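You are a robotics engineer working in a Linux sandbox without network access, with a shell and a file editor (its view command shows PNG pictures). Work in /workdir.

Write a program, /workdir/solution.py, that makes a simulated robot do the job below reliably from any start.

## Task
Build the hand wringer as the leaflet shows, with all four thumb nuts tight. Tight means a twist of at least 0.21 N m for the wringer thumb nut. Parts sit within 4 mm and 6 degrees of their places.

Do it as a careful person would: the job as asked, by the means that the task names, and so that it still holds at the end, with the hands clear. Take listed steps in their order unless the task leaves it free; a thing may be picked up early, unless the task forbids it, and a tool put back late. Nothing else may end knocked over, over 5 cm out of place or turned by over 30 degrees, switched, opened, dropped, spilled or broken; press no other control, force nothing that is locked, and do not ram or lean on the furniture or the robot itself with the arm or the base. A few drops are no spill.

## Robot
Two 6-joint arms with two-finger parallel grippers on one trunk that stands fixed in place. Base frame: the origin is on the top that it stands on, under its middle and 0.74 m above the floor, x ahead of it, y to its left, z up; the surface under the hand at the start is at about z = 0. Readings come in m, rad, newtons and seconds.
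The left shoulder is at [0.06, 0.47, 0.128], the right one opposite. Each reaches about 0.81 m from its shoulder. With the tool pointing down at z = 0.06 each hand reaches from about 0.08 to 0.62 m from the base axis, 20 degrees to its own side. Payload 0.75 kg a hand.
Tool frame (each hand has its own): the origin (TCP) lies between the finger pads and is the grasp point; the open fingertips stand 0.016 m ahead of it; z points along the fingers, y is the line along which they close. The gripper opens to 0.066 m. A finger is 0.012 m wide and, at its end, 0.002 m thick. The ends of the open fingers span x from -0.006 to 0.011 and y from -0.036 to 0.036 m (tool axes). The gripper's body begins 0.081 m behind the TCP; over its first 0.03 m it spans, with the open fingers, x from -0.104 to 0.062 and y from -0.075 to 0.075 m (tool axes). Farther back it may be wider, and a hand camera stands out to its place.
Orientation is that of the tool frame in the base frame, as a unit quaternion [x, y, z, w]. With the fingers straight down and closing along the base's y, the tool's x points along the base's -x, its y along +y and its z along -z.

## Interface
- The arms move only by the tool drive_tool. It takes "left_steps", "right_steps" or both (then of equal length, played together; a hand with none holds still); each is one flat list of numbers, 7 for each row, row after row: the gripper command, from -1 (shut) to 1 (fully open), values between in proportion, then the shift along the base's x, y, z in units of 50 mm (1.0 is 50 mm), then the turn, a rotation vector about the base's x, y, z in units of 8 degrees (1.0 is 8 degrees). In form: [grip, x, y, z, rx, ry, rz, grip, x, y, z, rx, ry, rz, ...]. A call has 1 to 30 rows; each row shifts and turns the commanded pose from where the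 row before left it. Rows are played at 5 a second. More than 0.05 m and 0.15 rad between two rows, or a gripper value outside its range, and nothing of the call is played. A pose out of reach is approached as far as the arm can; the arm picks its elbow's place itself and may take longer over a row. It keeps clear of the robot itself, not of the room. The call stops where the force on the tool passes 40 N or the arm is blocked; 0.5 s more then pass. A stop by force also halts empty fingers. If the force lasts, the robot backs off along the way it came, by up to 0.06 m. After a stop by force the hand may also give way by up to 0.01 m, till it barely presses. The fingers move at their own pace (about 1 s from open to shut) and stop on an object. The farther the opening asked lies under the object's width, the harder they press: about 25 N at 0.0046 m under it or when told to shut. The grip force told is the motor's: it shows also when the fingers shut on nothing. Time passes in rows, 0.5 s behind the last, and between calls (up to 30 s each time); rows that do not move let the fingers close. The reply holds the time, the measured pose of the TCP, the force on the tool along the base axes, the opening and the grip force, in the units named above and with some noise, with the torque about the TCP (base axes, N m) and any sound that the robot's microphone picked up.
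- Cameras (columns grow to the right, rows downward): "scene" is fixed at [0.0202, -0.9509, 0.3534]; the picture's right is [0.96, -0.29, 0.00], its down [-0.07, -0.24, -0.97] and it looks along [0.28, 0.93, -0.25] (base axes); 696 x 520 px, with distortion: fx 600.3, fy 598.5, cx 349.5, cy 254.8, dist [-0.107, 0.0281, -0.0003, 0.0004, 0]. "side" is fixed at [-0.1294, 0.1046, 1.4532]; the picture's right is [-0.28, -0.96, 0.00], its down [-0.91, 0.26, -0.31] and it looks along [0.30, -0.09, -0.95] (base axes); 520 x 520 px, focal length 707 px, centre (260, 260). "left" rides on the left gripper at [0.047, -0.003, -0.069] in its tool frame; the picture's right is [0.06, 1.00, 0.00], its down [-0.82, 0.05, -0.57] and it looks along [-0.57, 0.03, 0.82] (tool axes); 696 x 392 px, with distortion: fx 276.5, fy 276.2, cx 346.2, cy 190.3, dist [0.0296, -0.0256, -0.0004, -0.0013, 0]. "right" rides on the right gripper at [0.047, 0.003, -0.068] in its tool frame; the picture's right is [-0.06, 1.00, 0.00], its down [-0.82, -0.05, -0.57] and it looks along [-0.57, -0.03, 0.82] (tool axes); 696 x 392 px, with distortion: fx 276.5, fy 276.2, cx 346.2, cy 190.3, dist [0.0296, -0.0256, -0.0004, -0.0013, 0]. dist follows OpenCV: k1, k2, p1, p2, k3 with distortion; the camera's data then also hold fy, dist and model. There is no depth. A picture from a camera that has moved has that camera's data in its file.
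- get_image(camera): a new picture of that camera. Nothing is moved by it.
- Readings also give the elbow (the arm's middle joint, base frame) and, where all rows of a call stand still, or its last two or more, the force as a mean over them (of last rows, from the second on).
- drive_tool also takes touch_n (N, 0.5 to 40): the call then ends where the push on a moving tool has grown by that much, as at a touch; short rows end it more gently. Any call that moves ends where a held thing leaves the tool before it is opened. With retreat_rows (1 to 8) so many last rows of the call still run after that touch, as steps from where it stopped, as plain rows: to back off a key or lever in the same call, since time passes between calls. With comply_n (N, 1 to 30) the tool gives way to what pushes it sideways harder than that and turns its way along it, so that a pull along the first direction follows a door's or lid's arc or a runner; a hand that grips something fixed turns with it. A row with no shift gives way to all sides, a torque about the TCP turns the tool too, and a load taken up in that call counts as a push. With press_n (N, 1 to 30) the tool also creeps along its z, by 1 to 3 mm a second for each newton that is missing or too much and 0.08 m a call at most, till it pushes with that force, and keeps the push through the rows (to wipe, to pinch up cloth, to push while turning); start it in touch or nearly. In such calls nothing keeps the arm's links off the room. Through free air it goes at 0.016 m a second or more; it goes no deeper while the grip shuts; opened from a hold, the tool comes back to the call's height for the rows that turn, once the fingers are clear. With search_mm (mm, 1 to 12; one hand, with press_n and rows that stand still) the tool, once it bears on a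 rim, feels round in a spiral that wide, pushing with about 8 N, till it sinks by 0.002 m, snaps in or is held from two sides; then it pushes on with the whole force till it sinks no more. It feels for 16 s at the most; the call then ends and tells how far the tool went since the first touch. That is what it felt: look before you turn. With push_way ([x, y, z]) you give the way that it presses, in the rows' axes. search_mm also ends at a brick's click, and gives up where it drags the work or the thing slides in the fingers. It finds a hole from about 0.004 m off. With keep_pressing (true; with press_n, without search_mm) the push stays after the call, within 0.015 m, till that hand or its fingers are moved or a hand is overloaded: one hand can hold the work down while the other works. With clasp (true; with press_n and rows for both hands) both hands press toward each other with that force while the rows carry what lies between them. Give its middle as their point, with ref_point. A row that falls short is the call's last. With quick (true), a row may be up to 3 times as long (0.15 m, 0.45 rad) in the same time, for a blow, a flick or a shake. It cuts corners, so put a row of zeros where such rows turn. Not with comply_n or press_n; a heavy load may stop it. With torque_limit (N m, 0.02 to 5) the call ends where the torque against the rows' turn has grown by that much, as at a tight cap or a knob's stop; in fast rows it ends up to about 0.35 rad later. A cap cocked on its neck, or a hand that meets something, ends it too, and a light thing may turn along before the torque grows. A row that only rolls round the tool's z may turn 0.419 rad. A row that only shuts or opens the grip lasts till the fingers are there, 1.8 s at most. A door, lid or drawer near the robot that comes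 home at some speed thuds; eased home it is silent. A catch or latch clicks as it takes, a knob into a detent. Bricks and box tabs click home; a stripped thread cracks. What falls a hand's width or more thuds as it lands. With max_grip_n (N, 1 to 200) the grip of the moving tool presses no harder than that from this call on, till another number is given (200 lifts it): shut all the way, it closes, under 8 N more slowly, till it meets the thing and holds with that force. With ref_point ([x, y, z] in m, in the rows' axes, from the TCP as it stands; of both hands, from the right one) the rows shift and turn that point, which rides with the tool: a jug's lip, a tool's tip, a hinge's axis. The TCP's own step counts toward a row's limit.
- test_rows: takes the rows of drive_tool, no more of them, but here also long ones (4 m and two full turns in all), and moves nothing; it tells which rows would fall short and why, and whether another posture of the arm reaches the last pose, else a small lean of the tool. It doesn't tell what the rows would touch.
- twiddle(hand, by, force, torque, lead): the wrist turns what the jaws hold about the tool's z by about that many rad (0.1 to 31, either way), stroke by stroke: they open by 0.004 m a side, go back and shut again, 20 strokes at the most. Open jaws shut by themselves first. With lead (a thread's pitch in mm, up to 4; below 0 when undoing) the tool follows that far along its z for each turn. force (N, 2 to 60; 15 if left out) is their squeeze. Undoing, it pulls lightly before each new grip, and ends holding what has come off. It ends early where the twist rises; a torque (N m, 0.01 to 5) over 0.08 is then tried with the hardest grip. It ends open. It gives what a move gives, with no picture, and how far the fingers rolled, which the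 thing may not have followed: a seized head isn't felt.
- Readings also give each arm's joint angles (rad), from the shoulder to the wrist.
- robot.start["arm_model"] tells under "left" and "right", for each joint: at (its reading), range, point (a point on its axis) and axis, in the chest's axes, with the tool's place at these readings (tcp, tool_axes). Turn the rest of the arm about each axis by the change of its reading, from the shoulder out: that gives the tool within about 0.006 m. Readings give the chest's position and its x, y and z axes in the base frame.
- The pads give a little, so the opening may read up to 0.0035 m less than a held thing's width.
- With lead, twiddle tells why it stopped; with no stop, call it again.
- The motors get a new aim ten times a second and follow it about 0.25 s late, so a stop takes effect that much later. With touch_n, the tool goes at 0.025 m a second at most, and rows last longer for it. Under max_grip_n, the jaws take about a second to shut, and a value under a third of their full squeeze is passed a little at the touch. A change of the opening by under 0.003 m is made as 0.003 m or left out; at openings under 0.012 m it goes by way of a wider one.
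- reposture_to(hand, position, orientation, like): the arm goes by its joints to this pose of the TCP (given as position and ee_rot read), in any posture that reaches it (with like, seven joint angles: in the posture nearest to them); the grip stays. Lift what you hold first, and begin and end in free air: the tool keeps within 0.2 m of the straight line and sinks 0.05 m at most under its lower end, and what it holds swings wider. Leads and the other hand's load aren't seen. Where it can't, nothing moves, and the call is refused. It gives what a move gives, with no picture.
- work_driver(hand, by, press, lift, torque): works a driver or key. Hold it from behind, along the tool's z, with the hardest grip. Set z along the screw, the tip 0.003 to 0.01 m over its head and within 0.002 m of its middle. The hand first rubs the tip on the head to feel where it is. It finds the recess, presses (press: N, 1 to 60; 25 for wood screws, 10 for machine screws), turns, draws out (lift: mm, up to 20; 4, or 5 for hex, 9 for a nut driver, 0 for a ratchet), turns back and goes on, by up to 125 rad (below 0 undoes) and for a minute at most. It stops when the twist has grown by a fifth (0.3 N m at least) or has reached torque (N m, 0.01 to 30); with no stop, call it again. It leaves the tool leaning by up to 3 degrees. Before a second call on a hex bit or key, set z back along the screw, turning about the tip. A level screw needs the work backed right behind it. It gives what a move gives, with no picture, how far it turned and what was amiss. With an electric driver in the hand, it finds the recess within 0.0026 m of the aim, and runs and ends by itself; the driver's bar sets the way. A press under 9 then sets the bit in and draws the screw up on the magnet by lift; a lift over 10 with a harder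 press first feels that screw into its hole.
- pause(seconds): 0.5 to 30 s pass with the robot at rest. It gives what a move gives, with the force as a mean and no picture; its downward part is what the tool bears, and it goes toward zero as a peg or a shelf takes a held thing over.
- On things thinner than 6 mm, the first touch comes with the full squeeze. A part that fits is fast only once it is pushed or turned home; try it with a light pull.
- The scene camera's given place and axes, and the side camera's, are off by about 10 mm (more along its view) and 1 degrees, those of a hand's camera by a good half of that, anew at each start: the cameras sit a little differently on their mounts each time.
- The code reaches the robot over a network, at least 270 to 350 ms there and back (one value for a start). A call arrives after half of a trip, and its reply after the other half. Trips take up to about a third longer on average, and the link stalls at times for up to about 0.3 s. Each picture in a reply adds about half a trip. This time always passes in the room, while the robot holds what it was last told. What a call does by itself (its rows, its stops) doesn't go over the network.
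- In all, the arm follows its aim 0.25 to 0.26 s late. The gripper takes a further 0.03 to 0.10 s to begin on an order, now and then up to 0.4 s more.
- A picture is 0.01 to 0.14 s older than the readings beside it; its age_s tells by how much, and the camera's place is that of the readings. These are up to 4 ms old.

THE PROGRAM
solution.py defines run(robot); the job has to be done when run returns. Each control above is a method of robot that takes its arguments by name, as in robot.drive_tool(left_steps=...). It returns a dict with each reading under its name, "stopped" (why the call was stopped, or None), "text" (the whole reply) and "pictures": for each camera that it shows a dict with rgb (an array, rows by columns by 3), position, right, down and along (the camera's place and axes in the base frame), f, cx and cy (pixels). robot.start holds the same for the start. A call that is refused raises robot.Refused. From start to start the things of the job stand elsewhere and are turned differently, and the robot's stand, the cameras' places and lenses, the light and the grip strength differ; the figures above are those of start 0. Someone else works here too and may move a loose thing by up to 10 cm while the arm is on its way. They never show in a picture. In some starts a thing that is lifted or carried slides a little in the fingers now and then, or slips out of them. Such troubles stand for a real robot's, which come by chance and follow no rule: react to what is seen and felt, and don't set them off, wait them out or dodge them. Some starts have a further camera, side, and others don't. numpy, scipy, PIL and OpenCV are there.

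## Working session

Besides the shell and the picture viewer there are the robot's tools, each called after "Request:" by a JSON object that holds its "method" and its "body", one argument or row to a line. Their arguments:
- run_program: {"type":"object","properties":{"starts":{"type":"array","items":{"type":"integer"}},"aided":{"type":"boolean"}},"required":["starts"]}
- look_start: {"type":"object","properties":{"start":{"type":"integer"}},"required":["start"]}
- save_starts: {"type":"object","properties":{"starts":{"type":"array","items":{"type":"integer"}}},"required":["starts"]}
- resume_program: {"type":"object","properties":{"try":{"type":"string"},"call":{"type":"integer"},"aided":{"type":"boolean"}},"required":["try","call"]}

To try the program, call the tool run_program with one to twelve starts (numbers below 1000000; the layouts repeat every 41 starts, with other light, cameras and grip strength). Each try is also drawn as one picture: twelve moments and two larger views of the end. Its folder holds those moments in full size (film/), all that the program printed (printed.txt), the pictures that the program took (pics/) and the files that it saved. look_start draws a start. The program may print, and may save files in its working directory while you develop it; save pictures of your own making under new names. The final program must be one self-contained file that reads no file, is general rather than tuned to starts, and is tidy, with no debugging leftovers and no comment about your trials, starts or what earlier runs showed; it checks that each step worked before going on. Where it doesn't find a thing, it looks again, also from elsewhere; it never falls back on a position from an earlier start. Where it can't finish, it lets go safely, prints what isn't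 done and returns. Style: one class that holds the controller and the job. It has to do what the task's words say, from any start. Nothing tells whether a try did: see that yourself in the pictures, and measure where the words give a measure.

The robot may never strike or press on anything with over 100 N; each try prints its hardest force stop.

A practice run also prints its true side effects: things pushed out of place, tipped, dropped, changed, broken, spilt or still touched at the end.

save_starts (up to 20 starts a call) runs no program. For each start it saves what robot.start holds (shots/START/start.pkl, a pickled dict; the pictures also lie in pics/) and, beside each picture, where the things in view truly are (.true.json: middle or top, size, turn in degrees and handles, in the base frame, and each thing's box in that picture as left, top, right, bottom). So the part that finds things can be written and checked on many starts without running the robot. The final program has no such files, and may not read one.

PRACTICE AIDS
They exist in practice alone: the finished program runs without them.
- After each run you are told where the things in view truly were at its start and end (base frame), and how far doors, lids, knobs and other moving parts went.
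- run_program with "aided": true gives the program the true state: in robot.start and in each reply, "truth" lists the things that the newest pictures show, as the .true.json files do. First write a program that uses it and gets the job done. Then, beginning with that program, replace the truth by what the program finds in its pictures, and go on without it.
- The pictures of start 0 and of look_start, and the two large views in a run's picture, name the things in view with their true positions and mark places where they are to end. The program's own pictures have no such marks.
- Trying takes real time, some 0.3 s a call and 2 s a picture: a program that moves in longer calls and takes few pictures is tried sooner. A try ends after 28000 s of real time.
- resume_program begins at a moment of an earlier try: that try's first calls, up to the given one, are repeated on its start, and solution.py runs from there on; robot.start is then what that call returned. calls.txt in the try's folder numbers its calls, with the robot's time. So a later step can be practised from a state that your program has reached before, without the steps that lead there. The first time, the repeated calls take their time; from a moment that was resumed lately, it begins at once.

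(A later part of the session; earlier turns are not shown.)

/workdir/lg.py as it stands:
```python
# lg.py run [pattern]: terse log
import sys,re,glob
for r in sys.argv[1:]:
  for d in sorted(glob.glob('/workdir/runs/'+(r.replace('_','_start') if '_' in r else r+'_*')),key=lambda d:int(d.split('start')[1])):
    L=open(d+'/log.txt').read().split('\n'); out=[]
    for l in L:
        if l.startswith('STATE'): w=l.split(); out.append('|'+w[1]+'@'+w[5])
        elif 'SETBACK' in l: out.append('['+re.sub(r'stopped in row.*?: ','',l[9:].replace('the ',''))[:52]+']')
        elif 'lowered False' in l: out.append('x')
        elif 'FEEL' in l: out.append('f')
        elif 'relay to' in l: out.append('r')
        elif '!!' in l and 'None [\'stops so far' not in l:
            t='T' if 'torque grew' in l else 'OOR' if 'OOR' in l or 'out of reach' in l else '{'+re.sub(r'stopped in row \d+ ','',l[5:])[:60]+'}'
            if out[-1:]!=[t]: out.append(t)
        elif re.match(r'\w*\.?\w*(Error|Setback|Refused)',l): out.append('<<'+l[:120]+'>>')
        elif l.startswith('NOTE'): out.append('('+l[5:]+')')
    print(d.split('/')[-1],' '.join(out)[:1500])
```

```bash
cd /workdir && python lg.py 020 2>&1 | head -120
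```

```text
020_start11 |cal@48 |drip0@139 |drive0@212 |tall0@277 r |tall1@361 |pressure0@421 |short0@487 r f x f |short1@615 f |rubber0@666 |rubber1@733 |rubber2@787 x |rubber3@912 |yoke0@965 f |thumb0@1023 f |thumb1@1067 [thumb nut lies otherwise than it seemed] [thumb nut lies otherwise than it seemed] [fingers did not close on thumb nut as they should] |thumb2@1144 |thumb3@1184 f f |nuts@1250 |end@1259
020_start12 |cal@47 |drip0@144 |drive0@220 |tall0@286 r |tall1@387 |pressure0@456 |short0@522 r |short1@604 |rubber0@656 |rubber1@706 |rubber2@763 |rubber3@814 r x [rubber buffer is not in fingers as it should be] r |yoke0@1086 |thumb0@1155 |thumb1@1203 |thumb2@1245 f |thumb3@1290 |nuts@1329 |end@1336
020_start15 |cal@47 |drip0@152 |drive0@228 |tall0@299 r |tall1@391 r r |pressure0@554 |short0@620 r |short1@717 f x f |rubber0@803 |rubber1@859 |rubber2@920 x |rubber3@1031 |yoke0@1090 |thumb0@1158 |thumb1@1218 |thumb2@1274 f f |thumb3@1357 |nuts@1399 |end@1406
020_start16 |cal@46 |drip0@161 [base of wringer does not show where it was] (base [0.0.0.][0.0.0.]) |drive0@290 |tall0@354 r |tall1@449 |pressure0@505 |short0@573 r f |short1@674 |rubber0@739 |rubber1@803 [rubber buffer lies otherwise than it seemed] |rubber2@877 |rubber3@938 |yoke0@992 |thumb0@1047 |thumb1@1095 |thumb2@1148 |thumb3@1196 f |nuts@1251 |end@1260
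020_start17 |cal@46 |drip0@137 |drive0@217 |tall0@279 r |tall1@375 |pressure0@441 |short0@513 [short bearing block lies otherwise than it seemed] r |short1@622 [short bearing block is no longer where it was] |rubber0@706 x |rubber1@784 |rubber2@868 |rubber3@922 |yoke0@990 |thumb0@1063 f |thumb1@1118 [thumb nut lies otherwise than it seemed] |thumb2@1171 |thumb3@1213 |nuts@1270 |end@1276
020_start22 |cal@46 |drip0@228 |drive0@298 |tall0@366 |tall1@427 |pressure0@495 |short0@567 r |short1@662 |rubber0@732 x x |rubber1@860 x |rubber2@941 x |rubber3@1054 |yoke0@1105 |thumb0@1165 f |thumb1@1222 |thumb2@1272 |thumb3@1317 |nuts@1354 |end@1360
020_start24 |cal@44 |drip0@162 |drive0@230 |tall0@296 r [tall bearing block lies otherwise than it seemed] [tall bearing block lies otherwise than it seemed] f |tall1@413 |pressure0@473 |short0@536 r |short1@628 |rubber0@680 [base of wringer does not show where it was] (base [0.0.0.][0.0.0.]) r x [rubber buffer is not in fingers as it should be] |rubber1@956 |rubber2@1031 [rubber buffer is not in fingers as it should be] [rubber buffer is not in fingers as it should be] x |rubber3@1308 [fingers did not close on rubber buffer as they shoul] {#608 (right hand): the held thing left the tool; the command} [right arm was stopped: held thing left tool; command] (base [0.0.0.][0.0.0.]) [fingers did not close on rubber buffer as they shoul] {#629 (right hand): the held thing left the tool; the command} [right arm was stopped: held thing left tool; command] (base [0.0.0.][0.0.0.]) r [rubber buffer lies otherwise than it seemed] r x x |yoke0@1655 f |thumb0@1713 f |thumb1@1763 |thumb2@1807 [thumb nut lies otherwise than it seemed] |thumb3@1855 |nuts@1901 |end@1909
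020_start26 |cal@45 |drip0@151 [drip pan is not in fingers as it should be] [drip pan cannot be put anywhere with this grip] |drive0@319 |tall0@383 r |tall1@471 f |pressure0@534 |short0@600 r |short1@693 |rubber0@742 x x x [rubber buffer does not go into its place] (base [0.0.0.][0.0.0.]) x x x [rubber buffer does not go into its place] (base [0.0.0.][0.0.0.]) [rubber buffer is not in fingers as it should be] {#531 (left hand): the held thing left the tool; the commande} [left arm was stopped: held thing left tool; commande] (base [0.0.0.][0.0.0.]) |rubber1@1298 |rubber2@1349 [rubber buffer is not in fingers as it should be] |rubber3@1472 |yoke0@1526 |thumb0@1587 |thumb1@1643 |thumb2@1696 |thumb3@1744 |nuts@1786 |end@1794
020_start27 |cal@47 |drip0@307 |drive0@383 |tall0@443 r f |tall1@542 |pressure0@598 |short0@660 r f |short1@763 |rubber0@815 |rubber1@892 x x [a straight way is out of right arm's reach] |rubber2@1141 |rubber3@1196 x [rubber buffer is not in fingers as it should be] |yoke0@1375 |thumb0@1439 |thumb1@1491 |thumb2@1544 f |thumb3@1600 |nuts@1641 |end@1649
020_start28 |cal@46 |drip0@126 |drive0@197 |tall0@268 r |tall1@357 |pressure0@415 |short0@479 r f |short1@569 f |rubber0@628 |rubber1@684 x |rubber2@761 x x |rubber3@888 |yoke0@933 |thumb0@1004 |thumb1@1062 |thumb2@1114 |thumb3@1161 |nuts@1206 |end@1212
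020_start29 |cal@46 |drip0@156 |drive0@216 |tall0@270 r |tall1@366 [no hand can get at a tall bearing block] (makeroom tall bearing block) [no hand can get at a tall bearing block] (makeroom tall bearing block) r |pressure0@501 |short0@561 r |short1@657 |rubber0@707 |rubber1@785 |rubber2@832 |rubber3@882 |yoke0@937 f |thumb0@1008 f |thumb1@1073 |thumb2@1117 |thumb3@1164 |nuts@1203 |end@1211
020_start30 |cal@46 |drip0@166 |drive0@240 |tall0@305 r |tall1@400 f |pressure0@465 |short0@536 f |short1@595 |rubber0@655 x |rubber1@734 |rubber2@794 |rubber3@852 r x x |yoke0@1065 |thumb0@1132 |thumb1@1184 [thumb nut lies otherwise than it seemed] |thumb2@1238 |thumb3@1284 |nuts@1347 |end@1354
```

```bash
cd /workdir && cat build.sh && wc -l src/*.py && cat /tmp/sol_dev.py && cat dev.py
```

```text
#!/bin/bash
cd /workdir && cat src/[a-y]_*.py > ${1:-solution.py}
    91 src/a_geom.py
   147 src/b_shape.py
   167 src/c_pic.py
    70 src/d_arm.py
    42 src/e_fingers.py
    69 src/f_calib.py
    62 src/g_search.py
   150 src/h_parts.py
   102 src/i_room.py
   199 src/j_plan.py
   226 src/k_find.py
   807 src/y_job.py
  2132 total
import sys; sys.path.insert(0,'/workdir')
from dev import *
def run(robot):
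    try:
        w=Dev(robot); w.until=2100
        w.tighten_nuts=lambda: w.save('nuts')
        w.build(); w.save('end')
    except Exception: log(traceback.format_exc())
"""dev helpers used from a throw-away solution.py"""
import vis
from vis import *
import time,os,copy,traceback
NAME={k.name:k for k in LEAFLET_ORDER}; NAME['wringer yoke']=YOKE; NAME['wringer thumb nut']=NUT
def log(*a): print(*a,file=open('log.txt','a'))
def mm(v): return (np.asarray(v)*1e3).round(1)
def st6(a,b):
    e=step_between(a,b); return '%s %s'%(mm(e[:3]),np.degrees(e[3:]).round(1))
def loadall(f):
    f=open(f,'rb'); M=[]
    while True:
        try: M.append(pickle.load(f))
        except EOFError: return M
def mark(view,label,name,pose): pickle.dump((view.n,label,name,pose),open('fits.pkl','ab'))
_fh=vis.fit_held
def _fit_held(view,kind,tool,held,*a):
    f=_fh(view,kind,tool,held,*a); d=st6(held,aligned(kind,inverse(tool)@f.pose,held)) if gap_between(held,inverse(tool)@f.pose)[0]>5e-5 else 'same'
    log('  grip v%d%s %.2f share %.2f'%(view.n,view.arm.hand[0],f.support,f.share),d,tru(view,kind,f.pose))
    mark(view,'held %.2f'%f.support,kind.name,view.pose0@inverse(view.pose)@f.pose); return f
def tru(view,kind,P):
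    T=[t for t in view.truth or [] if NAME.get(t['name']) is kind]
    if not T: return ''
    c=carry(P,(kind.shape.low+kind.shape.high)/2); t=min(T,key=lambda t:np.linalg.norm(np.array(t['centre'])-c)); return 'T%s t%d'%(mm(np.array(t['centre'])-c),t['tilt'])
vis.fit_held=_fit_held
class Dev(Wringer):
    n=0; calls=0; mats=None
    def read(self,reply):
        self.last=reply; return super().read(reply) if 'left_position' in reply else reply
    def follow(self,arm,path,trust=.5,**o):
        un=arm.is_unsure
        super().follow(arm,path,trust,**o)
        e=step_between(linkage(arm,path[-1]).tool,arm.read)
        log('     %s t=%.0f #%d n%d err'%(arm.hand[0],self.last['t'],self.calls,len(path)),mm(e[:3]),mm(arm.joints-path[-1]),np.array(self.last[arm.hand+'_force']),'w%.1f'%(arm.width*1e3),'U'*un)
    def drive(self,arm,rows,**o):
        r=super().drive(arm,rows,**o); self.calls+=1
        if r.get('t',0)>self.until: raise RuntimeError('time up')
        t=r.get('text',''); extra=[l for l in t.split('\n') if l.strip() and 'joints allow a turn' not in l and not l.startswith(('stops so far','t:','left_','right_','chest','stopped'))]
        if r['stopped'] or extra: log('  !! #%d'%self.calls,r['stopped'],extra)
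        return r
    def set_opening(self,arm,opening,**o):
        super().set_opening(arm,opening,**o); log('     %s open %.1f -> w%.1f f%.1f'%(arm.hand[0],opening*1e3,arm.width*1e3,self.last[arm.hand+'_finger_force']))
    def snap(self,arm):
        r=self.robot.get_image(camera=arm.hand); self.truth=r.get('truth'); pic=r['pictures'][arm.hand]
        view=make_view(pic); view.arm,view.stated,view.reading,view.width=arm,view.pose,arm.read,arm.width; self.located(view)
        self.n+=1; self.calls+=1; view.n=self.n; log('     view',self.n,'crept',mm(true_tool(arm,view.joints)[:3,3]-self.tool(arm)[:3,3])); arm.joints=view.joints; self.view=view; view.pose0=view.pose; view.truth=self.truth
        pic=dict(pic); pic['rgb']=cv2.imencode('.jpg',pic['rgb'],[1,97,cv2.IMWRITE_JPEG_SAMPLING_FACTOR,cv2.IMWRITE_JPEG_SAMPLING_FACTOR_444])[1]
        pickle.dump(dict(pic=pic,hand=arm.hand,joints=view.joints,width=arm.width,pose=view.pose,tool=true_tool(arm,view.joints),truth=self.truth,station=self.station,mat=arm.mat,n=self.n,
              parts=[(p.kind.name,p.pose,p.is_fitted) for p in self.parts],held=arm.held and (arm.held.part.kind.name,arm.held.pose)),open('view%03d.pkl'%self.n,'wb'))
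        return view
    def examine(self,view,part,reach):
        b=part.pose; ok=super().examine(view,part,reach)
        if reach or not ok or gap_between(b,part.pose)[0]>.004:
            f=rated(view,part.kind,fit_pose(view,part.shape,part.pose,firmness(.01,.01),covers_of(view,self.things(part),part.pose,radius_of(part.shape)),2))
            log('  examine v%d'%view.n,part.kind.name,ok,'%.2f'%f.rating,st6(b,part.pose)); mark(view,'exam %.2f %s'%(f.rating,ok),part.kind.name,part.pose)
        return ok
    def confirm(self,view,part):
        b=part.pose; ok=super().confirm(view,part)
        f=fit_pose(view,part.shape,part.pose,firmness(.01,.01),covers_of(view,self.things(part),part.pose,radius_of(part.shape)),2)
        log('  confirm v%d'%view.n,part.kind.name,ok,'%.2f'%f.support,st6(b,part.pose)); mark(view,'conf %.2f %s'%(f.support,ok),part.kind.name,part.pose); return ok
    def collect(self,views,kind):
        n=len(self.parts); super().collect(views,kind)
        for p in self.parts[n:]: log(' found',p.kind.name,mm(p.pose[:3,3]),'up',p.pose[2,:3].round(2))
    def choose(self,parts,goals):
        t=time.process_time(); p=super().choose(parts,goals)
        if p.cost<np.inf: T=p.part.pose@p.grasp; log(' plan',p.part.kind.name,p.arm.hand,'cost %.2f'%p.cost,mm(p.part.pose[:3,3]),'up',p.part.pose[2,:3].round(2),'lean %.0f'%angle_between(T[:3,2],-Z),'w%.0f'%(p.width*1e3),'cpu %.1f'%(time.process_time()-t))
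        return p
    def is_in_place(self,arm,part):
        ok=super().is_in_place(arm,part); v=self.view
        f=fit_pose(v,part.shape,part.pose,firmness((2,2,1.5),1),[Record(shape=STATION,pose=self.base)]+[e for e in self.fitted() if e is not part],5)
        log('  inplace v%d'%v.n,ok,'%.2f share %.2f'%(f.support,f.share),st6(part.pose,f.pose),tru(v,part.kind,part.pose)); mark(v,'inplace %.2f'%f.support,part.kind.name,v.pose0@inverse(v.pose)@f.pose)
        if not ok: log('NOTE notinplace')
        return ok
    def calibrate_hands(self): super().calibrate_hands(); log(' bias',*[mm(a.bias) for a in self.arms]); self.save('cal')
    def locate_base(self):
        b=self.base; super().locate_base(); log('NOTE base',st6(b,self.base).replace(' ',''))
    def make_room_for(self,part): log('NOTE makeroom',part.kind.name); super().make_room_for(part)
    def places_aside(self,part): log('NOTE aside',part.kind.name.split()[0]); return super().places_aside(part)
    def take_aim(self,arm,hover):
        s=super().take_aim(arm,hover); T=self.tool_for(arm,hover)
        log('  aim v%d'%self.n,st6(hover,s@inverse(self.base)@hover),'lean %.0f'%angle_between(T[:3,2],-Z),'off',mm(self.tool(arm)[:3,3]-T[:3,3])); mark(self.view,'aim','station',s); return s
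    def entry(self,f,arm,target,h,*a):
        log('  entry',st6(shifted(target,h*Z),self.tool(arm)@arm.held.pose))
        ok=f(arm,target,*a); log('  lowered',ok,st6(target,self.tool(arm)@arm.held.pose)); return ok
    def slip_on(self,arm,target,height): return self.entry(super().slip_on,arm,target,height,height)
    def tip_in(self,arm,target,reach): return self.entry(super().tip_in,arm,target,arm.held.part.kind.way_in[-1][2],reach)
    def feel_about(self,arm,pose):
        b=st6(pose,self.tool(arm)@arm.held.pose); super().feel_about(arm,pose); log('  FEEL',b,'->',st6(pose,self.tool(arm)@arm.held.pose))
    def put_down(self,arm,target,way):
        log('  relay to',mm(target[:3,3]),'up',target[2,:3].round(2),'lean %.0f'%angle_between(self.tool_for(arm,target)[:3,2],-Z)); super().put_down(arm,target,way)
    def enter(self,arm,over):
        self.pecks=self.calls; ok=super().enter(arm,over); log('  entered',bool(ok),st6(shifted(over,-(ok or 16*MM)*Z),self.tool(arm)@arm.held.pose),'calls',self.calls-self.pecks); return ok
    def wind(self,arm,stroke,torque,slowness=1):
        r=super().wind(arm,stroke,torque,slowness); a=(heading(linkage(arm,stroke[0]).tool[:3,1])-heading(arm.read[:3,1])+20)%360-20
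        log('  WIND n%d lim %.2f'%(len(stroke),torque),r,'ang %.0f f%.0f'%(a,self.last[arm.hand+'_finger_force']),self.last[arm.hand+'_torque']); return r
    def nut_truth(self,tag,nut):
        log('NOTE',tag); T=[t for t in self.truth or [] if NAME.get(t['name']) in (NUT,YOKE)]
        log('  NT',tag,'t %.0f'%self.last['t'],mm(nut.pose[:3,3]),[(tuple(mm(t['centre']).round().astype(int).tolist()),t.get('yaw')) for t in T])
    def spin_down(self,nut): self.setbacks=0; self.save('spin'); super().spin_down(nut); self.nut_truth('spun',nut)
    def tighten(self,nut): self.setbacks=0; super().tighten(nut); self.nut_truth('tight' if nut.is_tight else 'snug',nut)
    setbacks=0; limit=7; until=9999
    def note(self,e):
        log(' SETBACK',e); self.setbacks+=1
        if not isinstance(e,Setback): log(traceback.format_exc())
        if self.setbacks>=self.limit: raise RuntimeError('too many setbacks')
    def save(self,tag):
        d=dict(calls=self.calls,n=self.n,station=self.station,base=self.base,last_seen=self.last_seen,
               parts=[{**vars(p),'kind':p.kind.name,'shape':None} for p in self.parts],
               arms=[{**vars(a),'held':a.held and ([p is a.held.part for p in self.parts].index(True),a.held.pose,a.held.taken_at)} for a in self.arms])
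        pickle.dump(d,open('state_%s.pkl'%tag,'wb')); log('STATE',tag,'call',self.calls,'t %.0f'%self.last.get('t',0),'cpu %.0f'%time.process_time())
    def install(self,kind,place):
        self.save('%s%d'%(kind.name.split()[0],sum(p.kind is kind and p.is_fitted for p in self.parts))); self.setbacks=0; super().install(kind,place)
def load_state(f,robot=None):
    d=pickle.load(open(f,'rb')); w=Dev.__new__(Dev); w.robot=robot; w.station=d['station']; w.base=d.get('base',w.station); w.last_seen=d['last_seen']; w.n=d['n']; w.calls=d['calls']; w.may_have_shifted=False; w.shunned=[]; w.last={}
    w.parts=[Record(**{**p,'kind':NAME[p['kind']],'shape':NAME[p['kind']].shape,'leeway':p.get('leeway',0),'is_tight':False}) for p in d['parts']]
    w.arms=[Record(**a) for a in d['arms']]
    for a in w.arms:
        a.bias=getattr(a,'bias',np.zeros(3))
        if a.held: p=w.parts[a.held[0]]; a.held=Record(part=p,shape=p.shape,pose=a.held[1],taken_at=a.held[2])
    return w
def loadview(f):
    d=pickle.load(open(f,'rb'))
    if d['pic']['rgb'].ndim<3: d['pic']['rgb']=cv2.imdecode(d['pic']['rgb'],1)
    v=make_view(d['pic']); v.pose=d['pose']; mask_fingers(v,d['tool'],d['width']); v.__dict__.update({k:d[k] for k in d if k not in('pic',)}); v.file=f
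    v.arm=Record(hand=v.hand,mat=d.get('mat')); return v
def world_at(run,n,state=None):
    """a Dev as it stood at view n"""
    run=run if 'start' in run else run.replace('_','_start')
    v=loadview(f'/workdir/runs/{run}/view{n:03d}.pkl'); w=load_state(f'/workdir/runs/{run}/state_cal.pkl')
    w.parts=[Record(kind=NAME[k],shape=NAME[k].shape,pose=P,is_fitted=f,leeway=0,is_tight=False) for k,P,f in v.parts]
    A=w.arms[v.hand=='right']; A.joints=v.joints; A.width=v.width; v.arm=A; v.stated=linkage(A,v.joints).tool@A.stated; w.located(v)
    if v.held:
        k=NAME[v.held[0]]; p=min(w.loose(k),key=lambda p:np.linalg.norm(p.pose[:3,3]-v.tool[:3,3])); A.held=Record(part=p,shape=p.shape,pose=v.held[1])
    return w,A,v
def start_no(robot):
    """layout, and whether it is the very start that was saved"""
    import glob
    def key(s): return np.array(sorted(tuple(t['centre']) for t in s['truth'] if 'roller' in t['name'] or 'yoke' in t['name']))
    for d in glob.glob('/workdir/shots/*/start.pkl'):
        s=pickle.load(open(d,'rb'))
        if np.allclose(s['pictures']['scene']['position'],robot.start['pictures']['scene']['position'],atol=1e-5): return int(d.split('/')[-2])
    return -1
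```

```bash
cd /workdir && sed -n 1,400p src/y_job.py
```

```text
# ---------------------------------------------------------------- the job

FRICTION = np.array([5, 2, 7, 2.3, 2, 4.5]) * 1e-3
LOAD_FRICTION = np.array([0, 1.7, 0, 0, 0, 0]) * 1e-3
SAG = np.array([0, 3, 3, 12, 12, 0]) * 1e-3
FREE_PACE, CARRY_PACE, NEAR_PACE, TOUCH_PACE = 36 * MM, 24 * MM, 10 * MM, 3 * MM
SURVEY_SPOTS = [(-0.14, 0.29), (0.02, 0.29), (-0.2, 0.08), (-0.14, 0.42), (-0.24, -0.08), (-0.1, -0.12), (0.03, -0.25), (-0.11, -0.28),
                (-0.25, -0.25), (-0.2, -0.42), (-0.06, -0.45), (0.07, -0.42)]
SEARCH_ORDER = (DRIVE_ROLLER, PRESSURE_ROLLER, YOKE, PAN, BUFFER, NUT, SHORT_BLOCK, TALL_BLOCK)
RELAY_COST = 2.5
AIM_OFFSETS = np.array([(0, 0, 0), (1, 1, 0), (-1, -1, 0), (1, -1, 0), (-1, 1, 0)]) * 1.4 * MM
FREE_RUN, LAST_RUN = 28.0, 18.0
SNUG_TORQUE, TIGHT_TORQUE, FIRM_TORQUE = 0.2, 0.22, 0.33


class Replay:
    def __init__(self, source):
        self.source, self.seen = source, []

    def __iter__(self):
        yield from list(self.seen)
        for each in self.source:
            self.seen.append(each)
            yield each


class Setback(Exception):
    """A step did not work out and has to be done again."""


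class Stopped(Setback):
    """A move ended before its goal."""


class Twisted(Stopped):
    """A turn ended because the torque against it had grown as far as allowed."""


class OutOfReach(Setback):
    """There is no grasp that takes a part nearer to its place."""


class Wringer:
    def __init__(self, robot):
        self.robot = robot
        self.arms = [make_arm(robot.start, hand) for hand in ('left', 'right')]
        self.station, self.base, self.parts, self.last_seen = None, None, [], {}
        self.may_have_shifted, self.shunned = False, []
        self.read(robot.start)
        for arm in self.arms:
            arm.window = make_view(robot.start['pictures'][arm.hand])
            arm.window.stated, arm.window.reading = arm.window.pose, arm.read
            arm.stated = inverse(arm.read) @ arm.window.stated
            self.set_mount(arm, arm.stated.copy())
            arm.errors, arm.drag, arm.held, arm.opening = np.zeros(18), np.zeros(6), None, FULL_OPENING
            arm.mat = np.array([0.1, 0.2, 5.0])
            arm.command, arm.is_unsure = self.command_for(arm, arm.joints), True
            arm.home = joints_for(arm, frame((0.26, 0.43 * arm.side, 0.3), np.diag([-1.0, 1, -1])))[0]

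    # ------------------------------------------------------------ driving the arms

    def read(self, reply):
        for arm in self.arms:
            arm.read = frame(arm.bias + reply[arm.hand + '_position'], Rotation.from_quat(reply[arm.hand + '_ee_rot']).as_matrix())
            arm.joints, arm.width = joints_for(arm, arm.read)[0], reply[arm.hand + '_width']
        return reply

    @staticmethod
    def command_for(arm, joints):
        """The pose to command so that the soft joints come to rest at these angles, given the way they last moved."""
        torques = gravity_torques(arm, joints, arm.held.part.kind.mass if arm.held else 0)
        return linkage(arm, joints + arm.drag * (FRICTION + LOAD_FRICTION * abs(torques)) - SAG * torques).tool

    def drive(self, arm, rows, **options):
        grip = 2 * min(arm.opening / FULL_OPENING, 1) - 1
        steps = [float(value) for row in rows for value in (grip, *row[:3] / 0.05, *np.degrees(row[3:]) / 8)]
        try:
            return self.read(self.robot.drive_tool(**{arm.hand + '_steps': steps}, **options))
        except self.robot.Refused as refusal:
            return {'stopped': f'refused ({refusal})'}

    def follow(self, arm, path, trust=0.5, opening=None, **options):
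        """Drives along joint angles, a row each, after bringing the fingers to an opening if one is given.

        What is then missing corrects the belief about the commanded pose, by the share trust."""
        rows, aims, before = [], [], arm.joints
        if opening is not None:
            arm.opening, rows, aims = opening, [np.zeros(6)], [arm.command]
        for joints in path:
            arm.drag, before = np.clip(arm.drag + (joints - before) / 0.002, -1, 1), joints
            aim = self.command_for(arm, joints)
            step = step_between(arm.command, aim)
            count = int(max(np.linalg.norm(step[:3]) / 0.048, np.linalg.norm(step[3:]) / 0.148)) + 1
            rows += [step / count] * count
            aims += [nudged(arm.command, step * (k + 1) / count) for k in range(count)]
            arm.command = aim
        rows, aims = rows + [np.zeros(6)], aims + [arm.command]
        for first in range(0, len(rows), 30):
            stop = self.drive(arm, rows[first:first + 30], **options)['stopped']
            if not stop and gap_between(arm.read, aims[first:first + 30][-1])[0] > 0.045:
                stop = 'it fell short of its way'
            if stop and 'torque grew' in stop:
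                arm.command, arm.is_unsure = arm.read, True
                raise Twisted(stop)
            if stop:
                arm.command, arm.is_unsure = self.command_for(arm, arm.joints), True
                self.may_have_shifted = True
                raise Stopped(f'the {arm.hand} arm was stopped: {stop}')
        if trust:
            missing = step_between(arm.command, self.command_for(arm, arm.joints))
            arm.command, arm.is_unsure = nudged(arm.command, missing * (1 if arm.is_unsure else trust)), False

    def tool(self, arm):
        return true_tool(arm, arm.joints)

    def glide(self, arm, poses, pace=NEAR_PACE, trust=0.5, **options):
        """Moves the tool along straight lines through one or more poses."""
        corners = [self.tool(arm), *np.reshape(poses, (-1, 4, 4))]
        path, spare = readings_for(arm, np.concatenate([line_between(a, b, pace) for a, b in zip(corners, corners[1:])]))
        if spare.min() < -0.15 or abs(np.diff(np.r_[[arm.joints], path], axis=0)).max() > 0.8:
            raise Setback(f'a straight way is out of the {arm.hand} arm\'s reach')
        self.follow(arm, path, trust, **options)

    def settle(self, arm, pose, run_up, tolerance=0.5 * MM):
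        """Brings the tool exactly to a pose: by the same short run of all joints, till friction is allowed for."""
        target = readings_for(arm, pose)[0]
        run = target - readings_for(arm, shifted(pose, run_up))[0]
        start = target - np.where(run < 0, -1, 1) * np.maximum(abs(run), 0.007)
        for _ in range(4):
            self.follow(arm, [*joint_line(arm, arm.joints, start, NEAR_PACE), start,
                              *joint_line(arm, start, target, 5 * MM)], trust=0.9)
            missing = step_between(self.tool(arm), pose)
            if np.linalg.norm(missing[:2]) < tolerance and np.linalg.norm(missing[2:] * (1, 0.2, 0.2, 0.2)) < 2 * MM:
                break

    def things(self, *left_out):
        """All that is known to stand on the table."""
        things = [Record(shape=ROBOT_FEET, pose=frame())]
        if self.station is None:
            return things + [Record(shape=UNSEEN_CLUTTER, pose=frame())]
        things += [Record(shape=STATION, pose=self.base), Record(shape=FIXTURES, pose=self.station),
                   Record(shape=LEAFLET, pose=self.station @ LEAFLET_POSE)]
        left_out += tuple(arm.held.part for arm in self.arms if arm.held)
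        return things + [each for each in self.parts if all(each is not other for other in left_out)]

    def room(self, *extra):
        """What the hands have to keep clear of."""
        return make_room([*self.things(), Record(shape=WALLS, pose=frame()), *extra],
                         frame() if self.station is None else self.station, self.shunned)

    def other(self, arm):
        return self.arms[arm is self.arms[0]]

    def travel(self, arm, goals):
        """Moves through free air to the first of some sets of joint angles that there is a way to."""
        room = self.room(*arm_bodies(self.other(arm), self.other(arm).joints))
        for margin, goal in product((AMPLE, 6 * MM), goals):
            route = find_route(room, arm, hand_bodies(max(arm.width, arm.opening), arm.held), arm.joints, goal, margin)
            if route is not None:
                path = [arm.joints] + [joints for start, end in zip([arm.joints] + route, route)
                                       for joints in joint_line(arm, start, end, CARRY_PACE if arm.held else FREE_PACE)]
                easing = [path[-1] + share * (path[-2:][0] - path[-1]) for share in (0.45, 0.15, 0)]
                return self.follow(arm, path[1:-1] + easing)
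        raise Setback(f'there is no free way for the {arm.hand} arm')

    def travel_to(self, arm, pose):
        self.travel(arm, [readings_for(arm, pose)[0]])

    def make_way_for(self, arm):
        other = self.other(arm)
        if abs(other.joints - other.home)[:3].max() > 0.1:
            self.travel(other, [other.home])

    def set_opening(self, arm, opening, **options):
        arm.opening = opening
        self.drive(arm, [np.zeros(6)] * 2, **options)

    # ------------------------------------------------------------ looking

    def snap(self, arm):
        view = make_view(self.robot.get_image(camera=arm.hand)['pictures'][arm.hand])
        view.arm, view.stated, view.reading, view.width = arm, view.pose, arm.read, arm.width
        arm.joints = self.located(view).joints
        return view

    @staticmethod
    def located(view):
        """The view, with its camera where the arm's calibration puts it and without the fingers."""
        view.joints = joints_for(view.arm, view.stated @ inverse(view.arm.stated))[0]
        tool = true_tool(view.arm, view.joints)
        view.pose = tool @ camera_mount(view.arm, view.arm.errors)
        mask_fingers(view, tool, view.width)
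        return view

    @staticmethod
    def set_mount(arm, mount):
        """Notes where the camera sits on the tool, and with that its window between the open fingers."""
        arm.mount = arm.window.pose = mount
        mask_fingers(arm.window, frame(), FULL_OPENING)

    def look_at(self, arm, points, distance, direction=-Z):
        room, bodies = self.room(), hand_bodies(FULL_OPENING)
        self.travel(arm, islice((joints for joints in viewpoints(arm, points, distance, np.array(direction, float))
                                 if clearance(room, bodies, true_tool(arm, joints)) >= AMPLE), 3))
        if arm.opening < FULL_OPENING:
            self.set_opening(arm, FULL_OPENING)
        return self.snap(arm)

    def find_station(self):
        arm = self.arms[1]
        self.make_way_for(arm)
        for x, y in product((0.4, 0.28), (0, -0.15, 0.15)):
            view = self.look_at(arm, patch_around((x, y, 0.05), 0.12), 0.36, (0, 0.5, -1))
            pose, score = search_station(view, frame((x, y, MAT_TOP)), 0.2)
            if score > 0.6:
                return pose
        raise Setback('the base of the wringer is nowhere to be seen')

    def calibrate_hands(self):
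        """Finds the station, and from it how the hands and their cameras truly lie."""
        station, views = self.find_station(), []
        for arm in self.arms[::-1]:
            self.make_way_for(arm)
            own = [self.look_at(arm, carry(station, STATION.corners), distance, (ahead, -across * arm.side, -1))
                   for distance, ahead, across in ((0.28, 0, 0.4), (0.28, 0.7, 0.2), (0.42, 0.7, 1.1), (0.4, -0.1, 1.3),
                                                   (0.26, 0, 0.9))]
            arm.stated[:3, 3], arm.bias = find_bias([arm.window, *own])
            self.set_mount(arm, find_camera_mount(own, arm.stated, FULL_OPENING))
            views += own
        fits = [fit_station(view, search_station(self.located(view), station, 0.04)[0]) for view in views]
        for _ in range(3):
            best = {arm.hand: max(fit.support for view, fit in zip(views, fits) if view.arm is arm) for arm in self.arms}
            sightings = [make_sighting(view.arm, view, fit) for view, fit in zip(views, fits)
                         if fit.support > 0.85 * best[view.arm.hand]]
            station = calibrate(self.arms, sightings, station)
            fits = [fit_station(self.located(view), station) for view in views]
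        self.station = self.base = station
        for arm in self.arms:
            arm.mat = mat_tints([view for view in views if view.arm is arm], station)
        self.last_seen = {kind.name: carry(station, kind.usual) for kind in LEAFLET_ORDER if kind.usual}

    def locate_base(self):
        """Looks whether the wringer's base, which stands loose on the mat, has been shifted with all that is on it."""
        arm = max(self.arms, key=lambda each: abs(each.joints - each.home)[:3].max())
        self.make_way_for(arm)
        view = self.look_at(arm, carry(self.base, STATION.corners), 0.3, (0.5, -0.4 * arm.side, -1))
        shape, nuts = self.built()
        stayed, moved = fit_pose(view, shape, self.base, firmness(0.7, 0.25), nuts, 5), fit_standing(view, shape, self.base, nuts)
        level = frame((*moved.pose[:2, 3], MAT_TOP), yawed(heading(moved.pose[:, 0])))
        shift, turned = gap_between(self.base, level)
        if moved.support > max(stayed.support, 0.4) and (shift > 2.5 * MM or turned > 1):
            for part in self.fitted():
                part.pose = level @ inverse(self.base) @ part.pose
            self.base = level

    def built(self):
        """The shape of the wringer as far as it is built, and apart from it the nuts, whose height changes."""
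        parts = [Record(shape=part.shape, pose=inverse(self.base) @ part.pose) for part in self.fitted() if part.kind is not NUT]
        return joined(STATION, parts), [part for part in self.fitted() if part.kind is NUT]

    # ------------------------------------------------------------ keeping track of the loose parts

    def loose(self, kind):
        return [part for part in self.parts if part.kind is kind and not part.is_fitted]

    def fitted(self):
        return [part for part in self.parts if part.is_fitted]

    def missing(self, kind):
        return len(kind.places) - sum(part.kind is kind for part in self.parts)

    def forget(self, part):
        self.parts = [each for each in self.parts if each is not part]
        self.last_seen[part.kind.name] = grounded(self.station, part.shape, part.pose)[:3, 3]

    def examine(self, view, part, reach):
        """Finds a loose part again within reach of where it was; forgets it if it is not there."""
        things = self.things(part)
        covers = covers_of(view, things, part.pose, radius_of(part.shape))
        fit = fit_lying(view, part.kind, self.station, part.pose, covers, 8)
        if reach or fit.rating < SURE:
            rival = search_part(view, part.kind, self.station, part.pose[:3, 3], reach or 0.01, things)
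            is_other = any(overlap(part.shape, rival.pose, each.pose) for each in self.loose(part.kind) if each is not part)
            fit = rival if rival.rating > fit.rating + 0.04 and not is_other else fit
        if fit.rating < DOUBTFUL - 0.05:
            self.forget(part)
            return False
        part.pose = aligned(part.kind, fit.pose, part.pose)
        return True

    def confirm(self, view, part):
        """Whether a view that shows only some of a large part bears out its pose."""
        covers = covers_of(view, self.things(part), part.pose, radius_of(part.shape))
        fit = fit_pose(view, part.shape, part.pose, firmness(1.5, 0.5), covers, 8)
        return fit.support > 0.33 and gap_between(fit.pose, part.pose)[0] < 4 * MM

    def check_parts(self, view, besides=None):
        """Brings up to date those loose parts that a view shows well."""
        for part in self.parts:
            distance = np.linalg.norm(part.pose[:3, 3] - view.pose[:3, 3])
            if not part.is_fitted and part is not besides and distance < 0.3:
                covers = covers_of(view, self.things(part), part.pose, radius_of(part.shape))
                if visible_edges(view, part.shape, part.pose, covers).share > 0.9:
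                    self.examine(view, part, 0)

    def survey(self, kinds):
        """Looks over the table, first where parts were last seen, till all parts of these kinds are known."""
        views = []
        for offset in ((0, 0), (-0.06, 0.07), (0.05, -0.06), (-0.06, -0.07)):
            spots = list(carry(self.station, [(x + offset[0], y + offset[1], 0.01) for x, y in SURVEY_SPOTS]))
            while spots:
                wanted = [kind for kind in SEARCH_ORDER if self.missing(kind) and any(kind is each for each in kinds)]
                if not wanted:
                    return
                near = self.last_seen.get(wanted[0].name, spots[0])
                spots.sort(key=lambda spot: np.linalg.norm(spot - near) + 0.3 * (spot[1] * near[1] < 0))
                batch, spots = spots[:4], spots[4:]
                for spot in sorted(batch, key=lambda spot: -spot[1]):
                    arm = self.arms[int(spot[1] < self.station[1, 3])]
                    self.make_way_for(arm)
                    views = views[-7:] + [self.look_at(arm, patch_around(spot, 0.1), 0.29)]
                    if any(offset):
                        self.check_parts(views[-1])
                for kind in SEARCH_ORDER:
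                    self.collect(views[-6:], kind)

    def collect(self, views, kind):
        """Adds the missing parts of a kind that the views show; a doubtful one gets a close look first."""
        if self.missing(kind):
            for fit in hunt(views, kind, self.station, self.things(), self.missing(kind), self.last_seen.get(kind.name)):
                part = Record(kind=kind, shape=kind.shape, pose=fit.pose, is_fitted=False, is_tight=False, leeway=0)
                self.parts.append(part)
                if fit.rating < SURE:
                    self.examine(self.look_closely(part), part, 0.015)

    def look_closely(self, part, arm=None):
        arm = arm or self.arms[int(part.pose[1, 3] < self.station[1, 3])]
        self.make_way_for(arm)
        return self.look_at(arm, carry(part.pose, part.shape.corners), 0.13 + radius_of(part.shape), (0.3, -0.2 * arm.side, -1))

    # ------------------------------------------------------------ moving the parts

    def goals_for(self, kind, place):
        """The part's place, then poses on the mat that lead to it in one and in two more moves."""
        room = self.room()
        goal = make_goal(self.base @ place @ kind.symmetries, kind.way_in @ self.base[:3, :3].T, lean=50, is_final=True)
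        for _ in range(4):
            if len(goal.poses):
                yield goal
                goal = relay_goal(self.arms, room, kind, self.station, goal)

    def choose(self, parts, goals):
        """The best way to bring one of some parts to the nearest goal that any of them can get to."""
        room, best = self.room(), Record(cost=np.inf)
        for moves, goal in enumerate(goals):
            for part, arm in product(parts, self.arms):
                plan = plan_transfer(arm, room, part, goal)
                plan.cost += RELAY_COST * moves
                best = min(best, plan, key=lambda each: each.cost)
            if best.cost < RELAY_COST * (moves + 2):
                break
        return best

    @contextmanager
    def working_at(self, tool):
        """Notes a pose of the tool as one to shun if what is done there goes wrong."""
        try:
            yield
        except Setback:
            self.shunned.append(tool)
            raise

    def pick(self, plan):
        arm, part, kind = plan.arm, plan.part, plan.part.kind
        self.make_way_for(arm)
        before = part.pose
        if kind.is_large and not self.examine(self.look_closely(part, arm), part, 0.02):
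            raise Setback(f'the {kind.name} is no longer where it was')
        arm.opening = min(plan.width + 2 * PICK_GAP, FULL_OPENING)
        self.travel_to(arm, backed_off(part.pose @ plan.grasp, PICK_BACK))
        view = self.snap(arm)
        if not (self.confirm(view, part) if kind.is_large else self.examine(view, part, 0.02)):
            raise Setback(f'the {kind.name} is no longer where it was')
        self.check_parts(view, part)
        tool, (shift, turned) = part.pose @ plan.grasp, gap_between(before, part.pose)
        if shift > 12 * MM or turned > 15 or crowding(self.room(), tool, arm.opening, [], PICK_BACK / 2, part.leeway + MM) == np.inf:
            raise Setback(f'the {kind.name} lies otherwise than it seemed')
        self.settle(arm, backed_off(tool, 12 * MM), -14 * MM * tool[:3, 2], 1 * MM)
        self.glide(arm, tool, 4 * MM, trust=0)
        if gap_between(self.tool(arm), tool)[0] > 6.5 * MM:
            self.glide(arm, backed_off(tool, PICK_BACK))
            raise Setback(f'the fingers did not get round the {kind.name}')
        self.grip(arm, part, inverse(plan.grasp), plan.width)
        self.glide(arm, shifted(self.tool(arm), LIFT * Z))
        self.check_grip(arm)

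    def grip(self, arm, part, meant, width):
        """Shuts the fingers on a part. They centre it and square it up; otherwise it stays as it lay."""
        self.set_opening(arm, 0, max_grip_n=part.kind.squeeze)
        lying = step_between(meant, inverse(self.tool(arm)) @ part.pose)
```

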